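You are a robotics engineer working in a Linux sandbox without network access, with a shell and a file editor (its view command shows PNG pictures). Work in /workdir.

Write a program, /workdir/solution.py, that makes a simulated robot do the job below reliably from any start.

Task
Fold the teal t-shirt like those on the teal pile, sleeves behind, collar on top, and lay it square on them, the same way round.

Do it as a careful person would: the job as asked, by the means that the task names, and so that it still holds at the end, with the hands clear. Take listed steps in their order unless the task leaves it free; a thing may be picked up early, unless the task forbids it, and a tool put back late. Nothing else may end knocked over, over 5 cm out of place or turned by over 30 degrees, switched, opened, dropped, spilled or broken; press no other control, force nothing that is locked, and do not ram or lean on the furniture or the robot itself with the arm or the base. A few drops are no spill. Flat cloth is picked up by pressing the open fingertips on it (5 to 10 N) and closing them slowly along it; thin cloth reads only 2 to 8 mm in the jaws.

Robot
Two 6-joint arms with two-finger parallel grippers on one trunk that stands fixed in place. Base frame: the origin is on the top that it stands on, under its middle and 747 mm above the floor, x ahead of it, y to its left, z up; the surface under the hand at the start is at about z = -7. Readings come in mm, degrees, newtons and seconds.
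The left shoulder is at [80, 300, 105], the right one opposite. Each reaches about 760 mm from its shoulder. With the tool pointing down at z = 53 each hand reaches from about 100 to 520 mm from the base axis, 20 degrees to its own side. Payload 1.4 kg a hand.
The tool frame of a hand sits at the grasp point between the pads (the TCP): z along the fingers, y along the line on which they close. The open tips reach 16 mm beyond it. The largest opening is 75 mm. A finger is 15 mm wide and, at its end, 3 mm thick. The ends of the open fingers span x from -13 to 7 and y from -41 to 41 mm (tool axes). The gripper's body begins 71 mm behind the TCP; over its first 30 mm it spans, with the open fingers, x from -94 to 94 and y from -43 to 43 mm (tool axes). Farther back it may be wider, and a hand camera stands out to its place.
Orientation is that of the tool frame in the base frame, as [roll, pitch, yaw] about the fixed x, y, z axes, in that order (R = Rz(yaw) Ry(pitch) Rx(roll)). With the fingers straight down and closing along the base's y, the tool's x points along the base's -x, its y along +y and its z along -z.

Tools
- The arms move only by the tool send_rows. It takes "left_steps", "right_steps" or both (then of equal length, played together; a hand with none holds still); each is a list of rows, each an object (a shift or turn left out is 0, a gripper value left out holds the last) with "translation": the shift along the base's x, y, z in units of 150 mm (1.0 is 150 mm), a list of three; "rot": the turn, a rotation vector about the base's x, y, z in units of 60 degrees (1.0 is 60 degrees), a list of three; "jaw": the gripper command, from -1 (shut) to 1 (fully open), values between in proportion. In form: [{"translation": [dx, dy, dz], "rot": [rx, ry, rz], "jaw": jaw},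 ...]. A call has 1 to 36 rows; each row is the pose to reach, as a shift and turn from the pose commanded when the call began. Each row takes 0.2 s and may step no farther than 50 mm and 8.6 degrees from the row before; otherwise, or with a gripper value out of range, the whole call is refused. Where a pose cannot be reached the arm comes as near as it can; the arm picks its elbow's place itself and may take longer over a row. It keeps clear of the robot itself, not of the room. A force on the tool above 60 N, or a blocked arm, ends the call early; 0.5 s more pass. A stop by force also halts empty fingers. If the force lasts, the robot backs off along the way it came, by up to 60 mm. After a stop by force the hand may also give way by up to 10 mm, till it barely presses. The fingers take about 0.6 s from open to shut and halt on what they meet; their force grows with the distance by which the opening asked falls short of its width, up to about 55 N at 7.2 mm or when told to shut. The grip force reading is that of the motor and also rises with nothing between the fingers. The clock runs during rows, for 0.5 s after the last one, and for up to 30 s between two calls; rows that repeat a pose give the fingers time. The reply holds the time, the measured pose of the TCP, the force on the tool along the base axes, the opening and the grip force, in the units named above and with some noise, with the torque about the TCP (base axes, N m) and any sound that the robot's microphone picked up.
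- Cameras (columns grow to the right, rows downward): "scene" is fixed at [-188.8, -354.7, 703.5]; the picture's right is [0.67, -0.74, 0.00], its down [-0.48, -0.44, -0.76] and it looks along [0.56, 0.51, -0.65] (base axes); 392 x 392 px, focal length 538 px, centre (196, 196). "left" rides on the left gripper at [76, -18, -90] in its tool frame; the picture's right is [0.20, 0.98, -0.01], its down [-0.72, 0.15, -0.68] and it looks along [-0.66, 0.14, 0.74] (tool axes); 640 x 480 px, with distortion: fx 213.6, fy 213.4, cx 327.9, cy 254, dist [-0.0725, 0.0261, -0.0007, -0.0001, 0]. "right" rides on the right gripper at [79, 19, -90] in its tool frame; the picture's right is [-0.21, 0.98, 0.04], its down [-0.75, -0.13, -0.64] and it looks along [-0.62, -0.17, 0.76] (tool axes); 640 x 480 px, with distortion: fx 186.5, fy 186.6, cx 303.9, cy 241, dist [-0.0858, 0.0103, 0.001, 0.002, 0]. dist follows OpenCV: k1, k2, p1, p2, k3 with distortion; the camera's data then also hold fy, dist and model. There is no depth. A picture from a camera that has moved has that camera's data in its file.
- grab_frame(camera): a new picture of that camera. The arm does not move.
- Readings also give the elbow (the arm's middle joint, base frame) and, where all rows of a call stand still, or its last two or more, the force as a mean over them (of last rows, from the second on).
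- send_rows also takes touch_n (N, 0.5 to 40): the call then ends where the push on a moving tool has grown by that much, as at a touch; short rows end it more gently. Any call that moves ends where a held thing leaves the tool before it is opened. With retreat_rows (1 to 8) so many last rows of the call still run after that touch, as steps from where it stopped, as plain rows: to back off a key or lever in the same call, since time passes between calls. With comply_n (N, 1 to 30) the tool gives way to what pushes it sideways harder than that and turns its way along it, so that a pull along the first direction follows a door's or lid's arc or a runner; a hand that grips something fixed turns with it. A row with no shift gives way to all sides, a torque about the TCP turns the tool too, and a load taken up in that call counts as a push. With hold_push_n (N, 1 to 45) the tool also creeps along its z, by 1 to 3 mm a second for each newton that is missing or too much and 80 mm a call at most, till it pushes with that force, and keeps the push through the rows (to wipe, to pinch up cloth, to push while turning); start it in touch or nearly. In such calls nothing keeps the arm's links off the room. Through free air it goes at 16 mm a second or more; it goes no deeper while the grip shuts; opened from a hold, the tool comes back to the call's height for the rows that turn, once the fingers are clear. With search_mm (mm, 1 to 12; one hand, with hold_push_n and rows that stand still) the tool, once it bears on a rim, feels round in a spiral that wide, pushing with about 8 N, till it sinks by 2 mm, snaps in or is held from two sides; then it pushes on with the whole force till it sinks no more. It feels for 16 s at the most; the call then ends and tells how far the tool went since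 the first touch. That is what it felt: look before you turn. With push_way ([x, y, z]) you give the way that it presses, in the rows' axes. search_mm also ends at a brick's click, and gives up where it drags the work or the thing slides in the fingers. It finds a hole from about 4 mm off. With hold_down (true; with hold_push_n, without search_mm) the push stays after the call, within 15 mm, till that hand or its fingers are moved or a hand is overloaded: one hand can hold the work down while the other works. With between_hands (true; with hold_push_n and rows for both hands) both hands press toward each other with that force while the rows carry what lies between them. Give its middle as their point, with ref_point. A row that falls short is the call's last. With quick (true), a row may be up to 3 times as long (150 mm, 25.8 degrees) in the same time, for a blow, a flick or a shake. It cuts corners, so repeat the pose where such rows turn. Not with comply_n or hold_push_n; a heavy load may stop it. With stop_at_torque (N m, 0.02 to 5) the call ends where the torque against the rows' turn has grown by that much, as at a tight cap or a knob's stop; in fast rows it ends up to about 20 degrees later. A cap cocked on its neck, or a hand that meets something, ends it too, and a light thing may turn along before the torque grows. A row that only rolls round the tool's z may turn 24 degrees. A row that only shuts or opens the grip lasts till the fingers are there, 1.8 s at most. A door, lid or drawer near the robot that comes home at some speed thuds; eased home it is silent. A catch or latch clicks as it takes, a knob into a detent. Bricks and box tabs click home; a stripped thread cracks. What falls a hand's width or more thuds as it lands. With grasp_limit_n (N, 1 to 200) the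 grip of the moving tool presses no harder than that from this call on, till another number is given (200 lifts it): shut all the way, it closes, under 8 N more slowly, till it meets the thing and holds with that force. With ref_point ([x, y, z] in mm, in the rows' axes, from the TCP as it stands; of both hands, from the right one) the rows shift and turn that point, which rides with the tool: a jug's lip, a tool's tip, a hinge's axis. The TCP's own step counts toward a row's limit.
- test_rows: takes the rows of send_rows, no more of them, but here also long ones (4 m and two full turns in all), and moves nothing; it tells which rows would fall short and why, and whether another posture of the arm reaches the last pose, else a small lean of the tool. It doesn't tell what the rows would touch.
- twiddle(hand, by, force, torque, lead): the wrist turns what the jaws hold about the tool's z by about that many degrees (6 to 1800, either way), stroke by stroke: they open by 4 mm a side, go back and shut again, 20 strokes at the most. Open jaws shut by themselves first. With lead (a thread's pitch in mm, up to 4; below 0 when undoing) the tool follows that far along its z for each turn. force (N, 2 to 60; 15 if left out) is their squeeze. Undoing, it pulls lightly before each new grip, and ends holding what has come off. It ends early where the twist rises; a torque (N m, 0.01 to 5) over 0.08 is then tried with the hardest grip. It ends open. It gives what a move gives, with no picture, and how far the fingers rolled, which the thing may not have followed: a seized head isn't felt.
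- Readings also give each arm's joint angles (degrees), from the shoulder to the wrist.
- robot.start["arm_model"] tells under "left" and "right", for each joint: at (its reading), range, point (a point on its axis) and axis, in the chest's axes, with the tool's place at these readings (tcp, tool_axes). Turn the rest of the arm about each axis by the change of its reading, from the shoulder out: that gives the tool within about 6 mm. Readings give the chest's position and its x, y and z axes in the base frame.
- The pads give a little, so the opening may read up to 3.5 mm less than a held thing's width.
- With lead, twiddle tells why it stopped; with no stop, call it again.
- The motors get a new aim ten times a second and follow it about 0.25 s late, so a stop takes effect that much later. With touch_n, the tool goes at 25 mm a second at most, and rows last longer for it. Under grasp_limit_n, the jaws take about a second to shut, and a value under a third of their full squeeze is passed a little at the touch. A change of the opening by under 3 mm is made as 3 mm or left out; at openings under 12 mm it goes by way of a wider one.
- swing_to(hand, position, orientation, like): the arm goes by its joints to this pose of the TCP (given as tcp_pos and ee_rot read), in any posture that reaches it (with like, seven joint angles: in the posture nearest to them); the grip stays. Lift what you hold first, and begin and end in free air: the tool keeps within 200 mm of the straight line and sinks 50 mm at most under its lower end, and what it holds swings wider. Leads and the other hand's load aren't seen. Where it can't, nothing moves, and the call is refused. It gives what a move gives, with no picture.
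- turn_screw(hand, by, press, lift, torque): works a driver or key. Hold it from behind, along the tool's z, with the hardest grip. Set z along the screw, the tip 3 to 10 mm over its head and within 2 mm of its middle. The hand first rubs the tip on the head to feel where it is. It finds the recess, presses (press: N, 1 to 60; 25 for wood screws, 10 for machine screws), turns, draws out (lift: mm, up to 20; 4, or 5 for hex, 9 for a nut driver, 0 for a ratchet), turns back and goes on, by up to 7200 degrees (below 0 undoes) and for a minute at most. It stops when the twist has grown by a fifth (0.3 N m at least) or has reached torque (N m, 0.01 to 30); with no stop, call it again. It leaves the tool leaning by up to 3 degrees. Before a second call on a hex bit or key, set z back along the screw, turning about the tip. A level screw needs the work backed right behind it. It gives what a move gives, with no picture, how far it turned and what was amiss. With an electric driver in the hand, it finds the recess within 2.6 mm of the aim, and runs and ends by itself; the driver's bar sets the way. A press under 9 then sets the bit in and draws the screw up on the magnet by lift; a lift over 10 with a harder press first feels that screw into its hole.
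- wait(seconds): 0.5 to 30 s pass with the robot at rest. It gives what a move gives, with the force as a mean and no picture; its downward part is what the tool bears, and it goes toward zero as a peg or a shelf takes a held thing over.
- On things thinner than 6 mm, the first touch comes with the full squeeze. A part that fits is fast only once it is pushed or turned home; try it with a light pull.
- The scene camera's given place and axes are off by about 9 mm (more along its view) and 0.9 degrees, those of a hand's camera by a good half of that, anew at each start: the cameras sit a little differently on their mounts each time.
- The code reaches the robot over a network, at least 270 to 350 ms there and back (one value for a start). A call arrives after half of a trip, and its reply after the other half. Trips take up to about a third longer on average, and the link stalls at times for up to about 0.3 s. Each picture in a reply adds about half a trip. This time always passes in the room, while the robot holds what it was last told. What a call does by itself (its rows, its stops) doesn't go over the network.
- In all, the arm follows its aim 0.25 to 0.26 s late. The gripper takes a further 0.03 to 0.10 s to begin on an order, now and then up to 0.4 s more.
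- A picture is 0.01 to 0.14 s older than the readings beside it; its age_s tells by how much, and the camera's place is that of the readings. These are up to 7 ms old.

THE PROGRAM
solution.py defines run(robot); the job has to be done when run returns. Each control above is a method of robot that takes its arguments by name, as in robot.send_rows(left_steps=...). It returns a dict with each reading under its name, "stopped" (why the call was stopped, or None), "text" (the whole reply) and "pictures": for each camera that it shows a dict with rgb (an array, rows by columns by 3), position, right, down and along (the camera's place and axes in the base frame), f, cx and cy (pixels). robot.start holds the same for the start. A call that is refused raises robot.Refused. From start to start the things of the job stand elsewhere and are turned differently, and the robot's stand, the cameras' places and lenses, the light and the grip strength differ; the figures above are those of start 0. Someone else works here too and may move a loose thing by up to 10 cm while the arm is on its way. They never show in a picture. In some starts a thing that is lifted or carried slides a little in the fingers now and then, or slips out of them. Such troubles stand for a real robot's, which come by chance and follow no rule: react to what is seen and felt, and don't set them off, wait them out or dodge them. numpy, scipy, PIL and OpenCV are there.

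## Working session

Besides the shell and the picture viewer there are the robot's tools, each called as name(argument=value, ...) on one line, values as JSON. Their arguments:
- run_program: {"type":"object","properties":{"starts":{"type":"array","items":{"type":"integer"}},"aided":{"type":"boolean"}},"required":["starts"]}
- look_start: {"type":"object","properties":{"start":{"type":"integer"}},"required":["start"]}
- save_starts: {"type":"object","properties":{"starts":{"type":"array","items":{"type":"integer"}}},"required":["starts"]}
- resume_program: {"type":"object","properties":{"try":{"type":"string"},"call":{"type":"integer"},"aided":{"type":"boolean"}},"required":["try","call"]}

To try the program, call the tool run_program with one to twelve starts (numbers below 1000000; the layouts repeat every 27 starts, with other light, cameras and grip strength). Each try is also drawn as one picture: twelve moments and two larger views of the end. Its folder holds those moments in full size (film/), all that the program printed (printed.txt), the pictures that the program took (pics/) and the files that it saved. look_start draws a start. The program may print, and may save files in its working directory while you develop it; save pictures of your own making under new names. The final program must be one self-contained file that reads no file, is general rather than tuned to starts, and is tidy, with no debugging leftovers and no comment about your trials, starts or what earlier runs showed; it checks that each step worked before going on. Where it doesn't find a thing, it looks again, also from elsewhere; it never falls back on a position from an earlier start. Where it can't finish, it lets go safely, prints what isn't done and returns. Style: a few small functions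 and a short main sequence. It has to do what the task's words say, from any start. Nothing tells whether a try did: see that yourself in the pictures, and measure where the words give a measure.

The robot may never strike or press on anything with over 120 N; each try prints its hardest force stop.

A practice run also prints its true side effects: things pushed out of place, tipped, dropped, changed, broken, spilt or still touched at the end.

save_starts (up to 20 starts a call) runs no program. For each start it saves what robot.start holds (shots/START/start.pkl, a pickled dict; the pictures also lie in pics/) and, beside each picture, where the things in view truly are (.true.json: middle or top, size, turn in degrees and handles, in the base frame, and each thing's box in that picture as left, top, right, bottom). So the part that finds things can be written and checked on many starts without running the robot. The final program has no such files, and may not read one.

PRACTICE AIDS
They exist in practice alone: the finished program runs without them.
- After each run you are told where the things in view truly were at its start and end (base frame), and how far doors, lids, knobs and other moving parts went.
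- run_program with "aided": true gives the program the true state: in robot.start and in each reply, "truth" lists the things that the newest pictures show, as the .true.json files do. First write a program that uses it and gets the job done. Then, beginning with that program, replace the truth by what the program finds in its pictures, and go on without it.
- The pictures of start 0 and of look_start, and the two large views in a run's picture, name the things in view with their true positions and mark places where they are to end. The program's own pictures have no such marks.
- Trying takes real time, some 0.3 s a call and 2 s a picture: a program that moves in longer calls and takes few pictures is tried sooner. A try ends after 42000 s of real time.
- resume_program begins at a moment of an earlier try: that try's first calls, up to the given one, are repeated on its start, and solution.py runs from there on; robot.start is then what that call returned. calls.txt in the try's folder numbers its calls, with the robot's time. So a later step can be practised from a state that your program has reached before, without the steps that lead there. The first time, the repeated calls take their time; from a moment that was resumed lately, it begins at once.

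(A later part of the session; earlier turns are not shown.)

```bash
cd /workdir/dev && cat old/e.py; cat fake.py; cat vis.py lib.py v1.py v2.py
```

```text
def axes(ang): eu=np.array([np.cos(np.radians(ang)),np.sin(np.radians(ang)),0]); return eu,np.cross(UP,eu)
def frame(t,use):
    M=np.array([(0,-166.5),(0,166.5),(-346,252),(-346,-252),(-434.5,0)])[use]
    P=np.array(t['own_corners']+[t['neck']])[use,:2]
    a,c=M-M.mean(0),P-P.mean(0); ang=np.degrees(np.arctan2((a[:,0]*c[:,1]-a[:,1]*c[:,0]).sum(),(a*c).sum()))
    eu,ev=axes(ang)
    return np.r_[P.mean(0),Z]-eu*M[:,0].mean()-ev*M[:,1].mean(),eu,ev,ang
def away(b,tag):
    transit(b,{h:LOOK for h in HANDS},gap=0,hold=1); b.show('away',()); return b.pics(tag,'right','scene')
def side(b,fr,sg,lean,H=197,W=95):
    o,eu,ev,ang=fr
    hh,hs=('left','right') if sg>0 else ('right','left')
    pts={hh:o-20*eu+sg*W*ev,hs:o-400*eu+sg*W*ev}
    R={hh:pose(ang,25),hs:pose(ang+180,0)}
    pinch(b,pts,R,38,4.5)
    pts={h:b.at(h)*[1,1,0]+UP*Z+eu*(4 if h==hh else -4) for h in pts}
    at=lambda h,s,z:pts[h]-sg*ev*s+UP*z
    b.line({h:[at(h,10,45),at(h,H-25,H)] for h in pts}); b.show('up')
    R2={h:turn(eu,-sg*lean*(h==hh))@R[h] for h in pts}
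    b.line({h:[at(h,155,172),at(h,118,150),(at(h,72,80),R2[h]),at(h,28,58),at(h,-8,24)] for h in pts},step=20); b.show('laid')
    b.play({h:[(b.aim[h],25,0)] for h in pts})
    b.line({h:[at(h,-35,35),(at(h,-40,110),R[h])] for h in pts})
    return away(b,'side')
def across(b,c,ang,v,gap,tilt=28):
    eu,ev=axes(ang)
    pinch(b,{h:c+SIDE[h]*v*ev+UP*3 for h in HANDS},{h:pose(ang-90*SIDE[h],tilt) for h in HANDS},gap,6)
    return lambda P,**kw:b.line({h:[c+eu*s+UP*z+SIDE[h]*(v+10)*ev for s,z in P] for h in HANDS},**kw)
def letgo(b,gap): b.play({h:[(b.aim[h],gap,0)] for h in HANDS})
def flat(p): return np.r_[p[:2],Z]
def within(p):
    d=p[:2]-[60,-300]; r=np.linalg.norm(d); m=20+np.sqrt(745**2-(p[2]-105)**2)
    return np.r_[[60,-300]+d*min(1,m/r),p[2]]
def carry(b,neck,ang,pile,lean):
    eu,ev=axes(ang); c=neck+38*eu
    R={h:turn(eu,-SIDE[h]*lean)@pose(ang,0) for h in HANDS}
    for h in HANDS: pinch(b,{h:c+SIDE[h]*84*ev},{h:R[h]},60,7,rows=8,pic=True)
    half=np.linalg.norm(b.at('left')-b.at('right'))/2-10
    b.line({h:[c+eu*10+UP*50+SIDE[h]*half*ev,(c+eu*130+UP*190+SIDE[h]*half*ev,turn(eu,-SIDE[h]*25)@pose(ang,20)),c+eu*110+UP*280+SIDE[h]*half*ev] for h in HANDS}); b.show('up'); b.pics('carry')
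    a=pile[3]; pu,pv=axes(a); far=np.array(pile[:3])+pu*112
    def pair(s,z):
        r=within(far+pu*s+UP*z-half*pv); l=far+pu*s+UP*z+half*pv; d=l-r
        return {'right':(r,turn(axes(azim('right',r)-90)[0],35)@pose(azim('right',r)-75,0)),'left':(r+d*2*half/np.linalg.norm(d),turn(pu,-10)@pose(a,0))}
    go=lambda P,**kw:b.line({h:[pair(*p)[h] for p in P] for h in HANDS},**kw)
    go([(0,235)],hold=4); b.show('over'); b.fix(); b.pics('over')
    go([(0,180),(-40,155),(-178,40)],step=18); b.show('laid'); b.pics('laid')
    letgo(b,55)
    b.line({h:[b.at(h)-45*fk(h,b.aim[h])[1][:,2],b.at(h)-70*fk(h,b.aim[h])[1][:,2]+UP*40] for h in HANDS})
    b.joints({'right':LOOK},gap=0)
def mid(b,neck,ang,pile,lean):
    eu,ev=axes(ang); c=neck+26*eu; h='left'; a=pile[3]; pu,pv=axes(a); far=np.array(pile[:3])+pu*112
    b.joints({'right':WATCH},gap=0)
    pinch(b,{h:c},{h:turn(ev,-lean)@pose(ang-90,0)},72,7,rows=8,pic=True)
    b.line({h:[c+eu*10+UP*50,(c+eu*140+UP*190,pose(ang-90,0)),c+eu*120+UP*280]},hold=3); b.show('up',[h]); b.pics('carry')
    b.line({h:[(far+UP*235,pose(a-90,0))]},hold=4); b.show('over',[h]); b.fix([h]); b.pics('over')
    b.line({h:[far+UP*180,far-40*pu+UP*155,(far-185*pu+UP*42,turn(pv,-25)@pose(a-90,0))]},step=18); b.show('laid',[h]); b.pics('laid')
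    b.play({h:[(b.aim[h],70,0)]}); b.line({h:[b.at(h)-35*pu+UP*15,b.at(h)-45*pu+UP*70]})
def drag(b,neck,ang,pile,lean):
    eu,ev=axes(ang); c=neck+95*eu+80*ev; h='left'; a=pile[3]; pu,pv=axes(a); goal=np.array(pile[:3])+pv*70
    b.joints({'right':WATCH},gap=0)
    pinch(b,{h:c},{h:turn(eu,-lean)@pose(ang,0)},65,7,rows=8,pic=True)
    b.line({h:[c+UP*45,(goal-pv*190+UP*75,turn(pu,-25)@pose(a,0))]}); b.show('up',[h]); b.fix([h]); b.pics('carry')
    b.line({h:[goal-pv*90+UP*75]}); b.pics('over')
    b.line({h:[goal-pv*20+UP*60,goal+UP*40]},step=18); b.show('laid',[h]); b.pics('laid')
    b.play({h:[(b.aim[h],70,0)]}); b.line({h:[b.at(h)+35*pv+UP*15,b.at(h)+45*pv+UP*70]})
WATCH=np.array([40,-35,120,-10,90,0.])
def run(robot):
    global Z
    k=layout(robot); b=Bot(robot)
    how,move,lean2,lean={0:('a',carry,8,25),1:('b',carry,8,40),2:('b',carry,16,25),17:('c',carry,12,40),
      3:('b',mid,8,25),6:('b',mid,8,40),8:('c',mid,8,25),14:('a',mid,8,40),
      7:('b',drag,8,25),10:('b',drag,14,40),23:('c',drag,8,25),4:('b',mid,14,40)}[k]
    log('variant',k,how,move.__name__,lean2,lean); pile=PILES[k]
    t=away(b,'start'); Z=t['centre'][2]
    t=side(b,frame(t,[0,1,2,3,4]),1,lean); fr=frame(t,[0,3,4])
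    t=side(b,fr,-1,lean)
    _,eu,ev,ang=fr; o=flat(t['neck'])+434.5*eu
    if how=='a':
        go=across(b,o-410*eu,ang,72,45)
        go([(10,45),(270,330),(240,440),(210,440)],hold=4); b.show('up'); b.pics('half')
        go([(200,415),(245,390),(420,205)],step=20); b.pics('half2','scene'); go([(380,180),(225,38)],step=20); b.show('laid'); letgo(b,45); go([(220,110)])
    else:
        d=100 if how=='b' else 85
        go=across(b,o-d*eu,ang,68,45)
        go([(-10,45),(5-d,d+22)]); b.show('up'); b.pics('tuck','scene')
        go([(8-d,d+8),(52-d,d-12),(8,26)],step=20); b.show('laid'); letgo(b,28); go([(35,38),(35,110)])
        t=away(b,'tucked'); o=flat(t['neck'])+434.5*eu
        if how=='b':
            go=across(b,o-410*eu,ang,72,45); f=410-d
            go([(10,45),(f-30,f-15)]); b.show('up'); b.pics('half')
            go([(f+214-d-5,200)],step=20); b.pics('half2','scene'); go([(f+214-d-40,178),(f-d+18,38)],step=20); b.show('laid'); letgo(b,45); go([(f-d+13,110)])
        else:
            go=across(b,o-214*eu,ang,68,45); r=214-d
            go([(5,45),(r*.3,r*.72),(r*.65,r*.95),(r,r)],step=20); b.show('up'); b.pics('half')
            go([(r*1.35,r*.85),(2*r-3,30)],step=20); b.show('laid'); letgo(b,28); go([(2*r+20,42),(2*r+10,110)])
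    t=away(b,'packet')
    n=flat(t['neck'])
    if n[0]<200: n=n+230*eu
    move(b,n,ang,pile,lean2)
    b.joints({'left':np.array([-15,-22,92,68,105,-85.])},gap=0,hold=1); b.pics('end')
"""kinematic dry run of solution.py (no cloth)"""
import os,time
exec(open('/workdir/dev/lib.py').read())
class Robot:
    class Refused(Exception): pass
    def __init__(s,i):
        s.start=pickle.load(open(f'/workdir/shots/{i}/start.pkl','rb')); s.start['truth']=truth(i); s.r=dict(s.start); s.t=0; s.w=[]
    def grab_frame(s,camera): s.t+=.5; return {'pictures':{camera:{}},'truth':s.start['truth']}
    def hook(s,a,rows):
        s.Q=rows[-1]; c=g['crowding']({h:a.tool(h,rows[:,:12])[2] for h in SIDE})
        if c.max()>22: k=c.max(0).argmax(); s.w.append((round(s.t),round(c.max()),'arms' if k<32 else 'mast' if (k-32)%72<32 else 'root' if (k-32)%72<44 else 'floor'))
    def send_rows(s,**kw):
        r=dict(s.r)
        for j,h in enumerate(SIDE):
            rows=kw.get(h+'_steps')
            if not rows: continue
            assert len(rows)<=36; n=len(rows); p,R=np.zeros(3),Rot.identity()
            for row in rows:
                p2=150*np.array(row['translation']); R2=Rot.from_rotvec(60*np.array(row['rot']),degrees=True)
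                assert np.linalg.norm(p2-p)<=50 and (R2*R.inv()).magnitude()<=np.radians(8.6)
                p,R=p2,R2
            r[h+'_joint angles']=np.insert(s.Q[6*j:6*j+6],2,0); r[h+'_finger_gap']=max(9,s.Q[12+j])
        s.t+=n*.2+.85; r['clock']=round(s.t,1); s.r=r; return r
os.makedirs('/tmp/fk',exist_ok=True); os.chdir('/tmp/fk')
for i in sys.argv[1:]:
    open('log.txt','w'); g={}; exec(open('/workdir/solution.py').read(),g); r=Robot(int(i)); t0=time.time(); g['run'](r)
    print(i,'sim',round(r.t),'cpu',round(time.time()-t0),r.w,*[l[5:].strip() for l in open('log.txt') if l.startswith('plan')])
import cv2
def tealness(rgb):
    r, g, b = cv2.split(cv2.GaussianBlur(rgb.astype(np.float32), (0, 0), 0.8))
    return (np.minimum(g, 1.2 * b) - r) / (g + r + 12) * (b < 1.6 * g)
def cam_axes(p):
    u,_,v=np.linalg.svd(np.array([p['right'],p['down'],p['along']]).T); return u@v
def rays(p,uv):
    K=np.array([[p['f'],0,p['cx']-.5],[0,p.get('fy',p['f']),p['cy']-.5],[0,0,1]])
    xy=cv2.undistortPointsIter(np.asarray(uv,float).reshape(-1,1,2),K,np.array(p.get('dist',np.zeros(5)),float),None,None,(3,60,1e-6)).reshape(-1,2)
    return np.c_[xy,np.ones(len(xy))]
def proj(p,X,o=None,A=None):
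    c=(np.asarray(X,float)-(p['position'] if o is None else o))@(cam_axes(p) if A is None else A)
    x,y=c[...,0]/c[...,2],c[...,1]/c[...,2]
    r2=x*x+y*y
    ok=(c[...,2]>0)&(r2<7)
    if 'dist' in p:
        k1,k2,p1,p2,k3=p['dist']; f=1+k1*r2+k2*r2*r2+k3*r2**3
        x,y=x*f+2*p1*x*y+p2*(r2+2*x*x),y*f+p1*(r2+2*y*y)+2*p2*x*y
    return np.stack([np.where(ok,x*p['f']+p['cx']-.5,-9),y*p.get('fy',p['f'])+p['cy']-.5],-1)
def ground(o,A,d,z):
    w=d@A.T; return o+w*((z-o[2])/np.minimum(w[:,2],-1e-3))[:,None]
import sys,glob,pickle,json
for f in ('kin','vis'): exec(open(f'/workdir/dev/{f}.py').read())
np.set_printoptions(precision=1,suppress=True,linewidth=200,floatmode='fixed',sign=' ')
def mq(r,h): return ik(h,r[h+'_tcp_pos'],Rot.from_euler('xyz',r[h+'_ee_rot'],degrees=True).as_matrix())
def truth(i):
    th={}
    for c in ['scene','left','right']:
        for t in json.load(open(f'/workdir/shots/{i%27}/pics/000_{c}.true.json'))['things']: th[t['centre'][2]]=t
    return [th[k] for k in sorted(th)]
def top(p,z=0,x=(640,60),y=(300,-330),s=2.):
    X,Y=np.meshgrid(np.arange(x[0],x[1],-s),np.arange(y[0],y[1],-s),indexing='ij')
    uv=proj(p,np.stack([X,Y,X*0+z],-1)).astype(np.float32)
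    return cv2.remap(p['rgb'][:,:,::-1],uv[...,0],uv[...,1],1)
def label(im,t):
    im=np.ascontiguousarray(im); cv2.putText(im,str(t),(3,14),0,0.5,(0,0,255),1); return im
def grid(ims,cols,f='/workdir/dev/m.png'):
    H=max(i.shape[0] for i in ims); rows=[np.hstack([np.pad(i,((0,H-i.shape[0]),(0,0),(0,0))) for i in ims[k:k+cols]]) for k in range(0,len(ims),cols)]
    W=max(r.shape[1] for r in rows); cv2.imwrite(f,np.vstack([np.pad(r,((0,0),(0,W-r.shape[1]),(0,0))) for r in rows]))
def runs(n): return sorted(glob.glob(f'/workdir/runs/{int(n):03d}_start*'),key=lambda d:int(d.split('start')[-1].split('_')[0]))
def pile_frame(t):
    C=np.array(t['corners'])[:,:2]; E=np.roll(C,-1,0)-C; e=E[np.argmin(abs(np.linalg.norm(E,axis=1)-186))]
    return np.array(t['centre'][:2]),np.degrees(np.arctan2(e[0],-e[1]))
exec(open('/workdir/dev/lib.py').read())
ims=[]
for d in runs(sys.argv[1]):
    for e in pickle.load(open(d+'/log.pkl','rb')):
        if e['tag'] in sys.argv[3:]:
            if e['tag']=='end': c=truth(int(d.split('start')[-1].split('_')[0]))[2]['centre']; im=top(e['pics']['left'],z=35,x=(c[0]+290,c[0]-290),y=(c[1]+200,c[1]-230),s=2.3)
            else: im=top(e['pics']['right'],x=(660,80),y=(210,-220),s=2.3)
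            ims.append(label(im,d.split('start')[-1]+e['tag']))
grid(ims,int(sys.argv[2]))
exec(open('/workdir/dev/lib.py').read())
# run cols H starts tags cams
ims=[]; H=int(sys.argv[3])
for d in runs(sys.argv[1]):
    if sys.argv[4]!='all' and d.split('start')[-1] not in sys.argv[4].split(','): continue
    for e in pickle.load(open(d+'/log.pkl','rb')):
        if e['tag'] in sys.argv[5].split(','):
            for c in sys.argv[6].split(','):
                if c in e['pics']:
                    im=e['pics'][c]['rgb'][:,:,::-1]; ims.append(label(cv2.resize(im,(im.shape[1]*H//im.shape[0],H),interpolation=cv2.INTER_AREA),d.split('start')[-1]+e['tag']+c[0]))
grid(ims,int(sys.argv[2]))
```

View /workdir/start0/pics/000_scene.png

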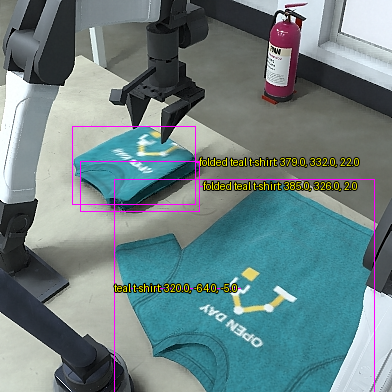

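```bash
cd /workdir && grep -h -m2 'STOP' runs/011_start*/log.txt | cut -c1-330; echo; cat runs/011_start0/log.txt | cut -c1-220 | head -60; cat dev/t11.py; cat dev/kin.py
```

```text
!!STOP real 12 sim 11.4  left hand out of reach, approached as far as the arm can: row 19 (row 19: the arm would meet the other arm; short by 18.0 mm and 5.0 degrees) | l [532.  47.  92.] err [0. 0. 0.] Fz 3.6 gap 39.0 | r [149.  31.  84.] err [0. 0. 0.] Fz -2.8 gap 38.1
!!STOP real 14 sim 12.6  right hand out of reach, approached as far as the arm can: row 1 (row 1: the arm would meet the other arm; short by 5.0 mm and 1.0 degrees) | l [535.  46.  71.] err [0. 0. 0.] Fz -1.9 gap 39.0 | r [156.  36.  73.] err [0. 0. 0.] Fz -0.6 gap 38.1
!!STOP real 12 sim 10.1  left hand out of reach, approached as far as the arm can: row 16 (row 16: the arm would meet the other arm; short by 3.0 mm and 1.0 degrees) | l [500. 101. 100.] err [0. 0. 0.] Fz -3.8 gap 34.0 | r [152.  55.  93.] err [0. 0. 0.] Fz -4.1 gap 34.0
!!STOP real 155 sim 18.4  right hand out of reach, approached as far as the arm can: row 5 (row 5: the arm would meet the other arm; short by 5.0 mm and 1.0 degrees) | l [508.  28.  56.] err [0. 0. 0.] Fz 2.1 gap 3.2 | r [125.   7.  79.] err [0. 0. 0.] Fz -0.9 gap 0.0
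!!STOP real 176 sim 24.5 stopped in row 6 (left hand): the arm was blocked (arm near the other arm); the commanded pose is now the measured one | l [517.  15.  47.] err [0. 0. 0.] Fz -0.7 gap 4.2 | r [134.  28.  53.] err [0. 0. 0.] Fz -1.4 gap 0.0
!!STOP real 216 sim 26.1 stopped in row 3 (left hand): the arm was blocked (arm near the other arm); the commanded pose is now the measured one | l [514.  12.  48.] err [0. 0. 0.] Fz -0.1 gap 4.2 | r [134.  19.  53.] err [0. 0. 0.] Fz -1.8 gap 0.0
!!STOP real 177 sim 20.5  left hand out of reach, approached as far as the arm can: row 5 (row 5: the arm would meet the other arm; short by 17.0 mm and 3.0 degrees) right hand out of reach, approached as far as the arm can: row 5 (row 5: the arm would meet the other arm; short by 19.0 mm and 4.0 degrees) | l [537.   6.  44.] er
!!STOP real 413 sim 53.1  left hand out of reach, approached as far as the arm can: row 3 (row 3: joint 4 at its end (1 is at the shoulder); short by 10.0 mm and 3.0 degrees) | l [ 166. -115.  107.] err [0. 0. 0.] Fz -2.4 gap 38.1 | r [ 378. -260.  217.] err [ 0. -9. -3.] Fz 0.7 gap 0.0
!!STOP real 582 sim 62.0  right hand out of reach, approached as far as the arm can: row 5 (row 5: the arm would meet the other arm; short by 5.0 mm and 0.0 degrees) | l [573.  81.  58.] err [0. 0. 0.] Fz -3.5 gap 3.4 | r [199.   7.  64.] err [0. 0. 0.] Fz -2.8 gap 3.4
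!!STOP real 612 sim 63.2  right hand out of reach, approached as far as the arm can: row 1 (row 1: the arm would meet the other arm; short by 15.0 mm and 1.0 degrees) | l [568.  92.  65.] err [0. 0. 0.] Fz -1.9 gap 3.4 | r [199.   8.  66.] err [0. 0. 0.] Fz -3.3 gap 3.4
!!STOP real 184 sim 19.0  left hand out of reach, approached as far as the arm can: row 6 (row 6: the arm would meet the other arm; short by 15.0 mm and 3.0 degrees) right hand out of reach, approached as far as the arm can: row 6 (row 6: the arm would meet the other arm; short by 18.0 mm and 1.0 degrees) | l [523.  38.  68.] er
!!STOP real 852 sim 84.5  left hand out of reach, approached as far as the arm can: row 1 (row 1: joint 4 at its end (1 is at the shoulder); short by 6.0 mm and 2.0 degrees) | l [ 161. -138.  113.] err [0. 0. 0.] Fz -0.8 gap 24.9 | r [ 380. -260.  218.] err [-3. -6.  0.] Fz 1.2 gap 0.0
!!STOP real 628 sim 55.1  left hand out of reach, approached as far as the arm can: row 9 (row 9: the arm would meet the other arm; short by 9.0 mm and 5.0 degrees) | l [516. 132. 116.] err [0. 0. 0.] Fz -4.8 gap 4.0 | r [151.  20. 105.] err [0. 0. 0.] Fz 1.4 gap 4.3
!!STOP real 661 sim 58.5  left hand out of reach, approached as far as the arm can: row 4 (row 4: the arm would meet the other arm; short by 15.0 mm and 5.0 degrees) | l [537.  74.  73.] err [0. 0. 0.] Fz -2.2 gap 24.8 | r [167. -46.  65.] err [0. 0. 0.] Fz 0.6 gap 25.4
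!!STOP real 196 sim 24.7  left hand out of reach, approached as far as the arm can: row 5 (row 5: the arm would meet the other arm; short by 12.0 mm and 2.0 degrees) right hand out of reach, approached as far as the arm can: row 5 (row 5: the arm would meet the other arm; short by 13.0 mm and 5.0 degrees) | l [517.  -1.  41.] er
!!STOP real 625 sim 64.7  left hand out of reach, approached as far as the arm can: row 6 (row 6: the arm would meet the other arm; short by 20.0 mm and 6.0 degrees) right hand out of reach, approached as far as the arm can: row 6 (row 6: the arm would meet the other arm; short by 7.0 mm and 1.0 degrees) | l [130. -43.  93.] err
!!STOP real 591 sim 54.9 stopped in row 9 (left hand): the arm was blocked (arm near the other arm); the commanded pose is now the measured one left hand out of reach, approached as far as the arm can: row 8 (row 8: the arm would meet the other arm; short by 14.0 mm and 0.0 degrees) right hand out of reach, approached as far as 
!!STOP real 627 sim 56.6  right hand out of reach, approached as far as the arm can: row 3 (row 3: the arm would meet the other arm; short by 12.0 mm and 2.0 degrees) | l [525.  90. 104.] err [0. 0. 0.] Fz 4.2 gap 2.7 | r [152.  32. 114.] err [0. 0. 0.] Fz -3.5 gap 3.5

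variant 0 a carry 8 25
away real 4 sim 4.2 
    truth start c [320.0, -64.0, -5.0] top 1.0 own [[555.0, -226.0, -6.0], [548.0, 107.0, -5.0], [201.0, 186.0, -5.0], [210.0, -318.0, -5.0]] neck [117.0, -68.0, -6.0]
plan 0 [54, 93]
!!STOP real 12 sim 11.4  left hand out of reach, approached as far as the arm can: row 19 (row 19: the arm would meet the other arm; short by 18.0 mm and 5.0 degrees) | l [532.  47.  92.] err [0. 0. 0.] Fz 3.6 gap 39.0 |
!!STOP real 14 sim 12.6  right hand out of reach, approached as far as the arm can: row 1 (row 1: the arm would meet the other arm; short by 5.0 mm and 1.0 degrees) | l [535.  46.  71.] err [0. 0. 0.] Fz -1.9 gap 39.0 | 
hover real 14 sim 12.6  right hand out of reach, approached as far as the arm can: row 1 (row 1: the arm would meet the other arm; short by 5.0 mm and 1.0 degrees) | l [535.  46.  71.] err [0. 0. 0.] Fz -1.9 gap 39.0 | r
press real 54 sim 16.2  | l [530.  35.  -2.] err [ 1. -3.  0.] Fz 10.1 gap 35.7 | r [150.  28.  -2.] err [-2.  2.  1.] Fz 10.2 gap 38.1
shut real 123 sim 18.8  | l [530.  35.  -2.] err [ 3. -6.  2.] Fz 8.7 gap 3.0 | r [150.  28.  -2.] err [-2. -0.  1.] Fz 12.1 gap 3.0
!!STOP real 175 sim 20.6  left hand out of reach, approached as far as the arm can: row 4 (row 4: the arm would meet the other arm; short by 17.0 mm and 3.0 degrees) | l [533.   2.  39.] err [0. 0. 0.] Fz 0.4 gap 3.0 | r
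up real 175 sim 20.6  left hand out of reach, approached as far as the arm can: row 4 (row 4: the arm would meet the other arm; short by 17.0 mm and 3.0 degrees) | l [533.   2.  39.] err [0. 0. 0.] Fz 0.4 gap 3.0 | r [14
laid real 356 sim 27.8  | l [534.  39.   6.] err [ 3. -5. 26.] Fz 2.6 gap 3.0 | r [146.  32.   6.] err [ 2. -3.  8.] Fz -1.4 gap 3.0
away real 430 sim 40.6 
    truth side c [324.0, -71.0, -2.0] top 21.0 own [[558.0, -206.0, -6.0], [549.0, 28.0, -6.0], [221.0, -63.0, -6.0], [215.0, -300.0, -4.0]] neck [124.0, -49.0, -6.0]
plan 1 [249, 110]
!!STOP real 440 sim 49.9  left hand out of reach, approached as far as the arm can: row 32 (row 32: joint 4 at its end (1 is at the shoulder); short by 9.0 mm and 4.0 degrees) | l [255. -58. 109.] err [0. 0. 0.] Fz -4.6 
!!CRASH Traceback (most recent call last):
  File "solution.py", line 371, in run
    try: _run(robot)
         ~~~~^^^^^^^
  File "solution.py", line 343, in run
    t=side(b,fr,-1,lean)
  File "solution.py", line 297, in side
    at=ways[pinch(b,[[at(0,0,0),at(H-12,H),at(-8,10,4,lean)] for at in ways],38,4.5)]
            ~~~~~^^^^^^^^^^^^^^^^^^^^^^^^^^^^^^^^^^^^^^^^^^^^^^^^^^^^^^^^^^^^^^^^^^^
  File "solution.py", line 285, in pinch
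    b.travel(plans[k][0],gap)
    ~~~~~~~~^^^^^^^^^^^^^^^^^
  File "solution.py", line 213, in travel
    self.play(group, [(stop, opening, 0)], rest=rest)
    ~~~~~~~~~^^^^^^^^^^^^^^^^^^^^^^^^^^^^^^^^^^^^^^^^
  File "solution.py", line 182, in play
    self.send(hands, rows[first:first + 36])
    ~~~~~~~~~^^^^^^^^^^^^^^^^^^^^^^^^^^^^^^^
  File "solution.py", line 258, in send
    try: _send(s,hands,rows)
         ~~~~~^^^^^^^^^^^^^^
  File "solution.py", line 192, in send
    self.reading = self.robot.send_rows(**steps)
                   ~~~~~~~~~~~~~~~~~~~~^^^^^^^^^
           ~~~~~~~~~~~~^^
Refused: row 1 steps farther than a row can; nothing moved

import sys; sys.argv=sys.argv[:1]
exec(open('/workdir/dev/fake.py').read())
names='upper elbow fore wrist j5 body cam fing'.split()
for i,row in [(0,4),(1,5),(23,5),(4,6),(7,5),(17,6),(2,0),(10,0),(14,0),(3,0),(6,0),(8,0)]:
    g={'print':lambda *a,**k:0}; exec(open(f'/workdir/runs/011_start{i}/solution.py').read(),g); r=Robot(i); R=[]
    Robot.hook=lambda s,a,rows:(R.append(np.vstack([a.sent,rows[:,:12]])),setattr(s,'Q',rows[-1]),1/(s.t<35))
    g['run'](r)
    Q=[Q for Q in R if g['chain']('left',Q[0,:6])[0][2]<30<g['chain']('left',Q[-1,:6])[0][2]][0]
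    C={h:g['chain'](h,Q[:,6*j:6*j+6])[2] for j,h in enumerate(SIDE)}
    D=lambda a,b:(g['apart'](a,b)-g['RADII']-g['RADII'][:,None]).min((1,2)).round().astype(int)[:9]
    print(i,row,'both',D(C['left'],C['right']),'L vs R0',D(C['left'],C['right'][:1]),'R vs L0',D(C['left'][:1],C['right']),round(Q[0,11]))
import numpy as np
from scipy.spatial.transform import Rotation as Rot
SIDE = {'left': 1, 'right': -1}
UPPER, FORE, CRANK, PALM = 264.0, 252.2, 13.76, 73.9
TCP_OFF = np.array([44.0, 0.0, 166.3])
LIMITS = np.array([[-148, 173], [-88, 118], [2, 175], [-88, 88], [2, 178], [-118, 118]], float)

def fk(hand, q):
    s = -SIDE[hand]
    q1, q2, q4, q5, q6, q7 = q
    Rz = Rot.from_euler('z', s * q1, degrees=True).as_matrix()
    d = lambda a: np.array([np.sin(np.radians(a)), 0, np.cos(np.radians(a))])
    phi = q2 + q4 + q5
    p = np.array([20, 0, 105.]) + UPPER * d(q2) + FORE * d(q2 + q4 - CRANK) + PALM * d(phi)
    R = Rz @ Rot.from_euler('YXZ', [phi, s * (q6 - 90), s * q7], degrees=True).as_matrix()
    return np.array([60, 300 * SIDE[hand], 0]) + Rz @ p + R @ TCP_OFF, R

def ik(hand, p, R):
    s = -SIDE[hand]
    w = np.asarray(p, float) - R @ TCP_OFF - [60, 300 * SIDE[hand], 105]
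    th = np.arctan2(w[1], w[0])
    c, n = np.cos(th), np.sin(th)
    M = np.array([[c, n, 0], [-n, c, 0], [0, 0, 1]]) @ R
    phi = np.arctan2(M[0, 2], M[2, 2]) % (2 * np.pi)
    b = -np.arcsin(np.clip(M[1, 2], -1, 1))
    roll = np.arctan2(M[1, 0], M[1, 1])
    r = np.hypot(w[0], w[1]) - 20 - PALM * np.sin(phi)
    z = w[2] - PALM * np.cos(phi)
    k = (r * r + z * z - UPPER ** 2 - FORE ** 2) / (2 * UPPER * FORE)
    if abs(k) > 1:
        return None
    e = np.arccos(k)
    q2 = np.arctan2(r, z) - np.arctan2(FORE * np.sin(e), UPPER + FORE * np.cos(e))
    q = np.degrees([s * th, q2, e, phi - q2 - e, s * b, s * roll])
    return q + [0, 0, CRANK, -CRANK, 90, 0]
```

```bash
cd /workdir && grep -h '^hover' runs/011_start*/log.txt | grep -v reach | cut -c1-200 | head -30; grep -h variant runs/009*/log.txt; python3 dev/v1.py 9 8 side
```

```text
hover real 14 sim 12.0  | l [511.  83.  33.] err [13.  2.  2.] Fz 2.5 gap 38.1 | r [131.  64.  33.] err [5. 6. 0.] Fz 2.0 gap 38.1
hover real 402 sim 52.5  | r [ 568. -112.   33.] err [  3.  -2. -11.] Fz 0.3 gap 38.1 | l [189. -81.  33.] err [ 4. -2. -2.] Fz 2.6 gap 38.3
hover real 807 sim 94.8  | l [482.  24.  36.] err [ -2.  -0. -14.] Fz 1.5 gap 45.9 | r [ 471. -111.   36.] err [  0.  -1. -16.] Fz 1.0 gap 43.2
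hover real 1057 sim 124.8  | l [170.  51.  36.] err [ 0.  2. -5.] Fz 1.7 gap 45.9 | r [158. -93.  36.] err [ 5. -2. -9.] Fz 3.0 gap 45.9
hover real 1490 sim 160.1  | l [416.  44.  37.] err [-1. -3. -4.] Fz 2.8 gap 59.9 | r [ 402. -128.   37.] err [ 2. -1. -9.] Fz 2.1 gap 59.9
hover real 13 sim 12.4  | l [519.  98.  31.] err [ 3. -2. 11.] Fz 1.2 gap 38.0 | r [143.  43.  31.] err [-1. -1.  0.] Fz 3.0 gap 39.2
hover real 466 sim 53.8  | r [543. -74.  31.] err [3. 3. 7.] Fz 1.5 gap 38.6 | l [ 167. -125.   31.] err [ 1.  5. -8.] Fz 0.5 gap 37.0
hover real 800 sim 95.4  | l [517.  46.  34.] err [-1.  2.  2.] Fz 2.8 gap 45.0 | r [536. -89.  34.] err [ 0. -1.  1.] Fz 2.9 gap 45.0
hover real 1082 sim 125.8  | l [214.  18.  34.] err [ 0.  3. -1.] Fz 2.6 gap 45.0 | r [ 233. -125.   34.] err [ 0. -1. -2.] Fz 2.3 gap 45.0
hover real 1624 sim 163.6  | l [546. 132.  39.] err [ 0. -1.  1.] Fz -0.3 gap 65.0
hover real 18 sim 17.6  | l [548. 177.  27.] err [ 4. -1.  4.] Fz 0.3 gap 36.9 | r [175. 108.  27.] err [-1.  0.  0.] Fz 2.5 gap 36.9
hover real 461 sim 64.9  | r [580.   7.  27.] err [3. 2. 9.] Fz 1.1 gap 37.8 | l [205. -54.  27.] err [ 0.  3. -1.] Fz 2.2 gap 39.0
hover real 880 sim 110.2  | l [168.  74.  30.] err [ 1.  4. -3.] Fz 3.6 gap 45.0 | r [192. -68.  30.] err [-0. -2. -3.] Fz 3.0 gap 45.0
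hover real 1463 sim 153.4  | l [406.  41.  32.] err [1. 3. 2.] Fz 2.2 gap 71.7
hover real 18 sim 17.3  | l [517.  49.  32.] err [ 6. -3.  8.] Fz -2.1 gap 37.8 | r [137.  64.  32.] err [-0. -0.  1.] Fz 2.9 gap 38.6
hover real 350 sim 53.3  | r [ 511. -130.   32.] err [0. 8. 2.] Fz 0.0 gap 38.0 | l [ 132. -107.   32.] err [2. 4. 1.] Fz 2.7 gap 38.0
hover real 726 sim 85.0  | l [454.  15.  35.] err [ 2.  1. -5.] Fz 1.5 gap 46.0 | r [ 446. -121.   35.] err [-1. -1. -7.] Fz 2.2 gap 46.0
hover real 1154 sim 115.7  | l [354.  10.  35.] err [-1.  2. -8.] Fz 3.5 gap 44.8 | r [ 346. -126.   35.] err [ -2.  -1. -10.] Fz 3.0 gap 45.0
hover real 1559 sim 142.9  | l [441. -27.  38.] err [ 9. -5. -2.] Fz -0.6 gap 60.0 | r [ 431. -199.   38.] err [ 8. -2. -1.] Fz 2.9 gap 59.9
hover real 23 sim 22.3  | l [555.  76.  26.] err [ 5. -5.  3.] Fz -2.5 gap 36.2 | r [176.  94.  26.] err [-0. -0.  2.] Fz 2.4 gap 38.0
hover real 638 sim 69.2  | r [548. -95.  26.] err [ 3.  5. 13.] Fz 2.7 gap 38.0 | l [169. -72.  26.] err [-1. -1.  2.] Fz 2.7 gap 38.0
hover real 1134 sim 107.5  | l [480.  50.  29.] err [ -1.   2. -12.] Fz 0.9 gap 46.1 | r [472. -86.  29.] err [-1. -1. -3.] Fz 2.8 gap 46.1
hover real 1482 sim 138.5  | l [199.  72.  29.] err [-1.  5. -3.] Fz 3.1 gap 46.1 | r [190. -71.  29.] err [ 2. -4. -2.] Fz 2.7 gap 43.5
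hover real 2035 sim 179.1  | l [442.  67.  34.] err [-1. -1. -0.] Fz 2.4 gap 60.0 | r [ 432. -105.   34.] err [0. 1. 2.] Fz 3.6 gap 60.0
hover real 15 sim 13.3  | l [536.  41.  28.] err [ 1. -1. -0.] Fz -2.7 gap 38.9 | r [156.  42.  28.] err [-0. -2. -1.] Fz 3.1 gap 38.5
hover real 418 sim 58.9  | r [ 532. -131.   28.] err [-3. -4.  8.] Fz 0.5 gap 37.7 | l [ 153. -119.   28.] err [ -3.   4. -12.] Fz 0.9 gap 38.1
hover real 764 sim 100.1  | l [474.  12.  31.] err [ 0.  3. -8.] Fz 1.3 gap 43.7 | r [ 470. -124.   31.] err [-5. -6. -2.] Fz 2.5 gap 45.9
hover real 1111 sim 130.2  | l [376.  23.  31.] err [ 0.  2. -3.] Fz 2.1 gap 45.9 | r [ 372. -113.   31.] err [-7. -7.  2.] Fz 1.9 gap 45.9
hover real 1536 sim 161.3  | l [525.  30.  33.] err [ 0. -3. -4.] Fz 0.3 gap 65.1
hover real 20 sim 18.7  | l [550. 189.  33.] err [ 2. -4.  6.] Fz -0.1 gap 39.1 | r [176. 118.  33.] err [1. 1. 4.] Fz 3.1 gap 37.1
variant 3 25 4 25 0
variant 6 25 4 0 1
variant 0 25 4 0 0
variant 7 35 4 25 1
variant 10 35 4 0 1
variant 11 45 4 25 1
variant 1 35 4 25 0
variant 2 45 4 0 0
```

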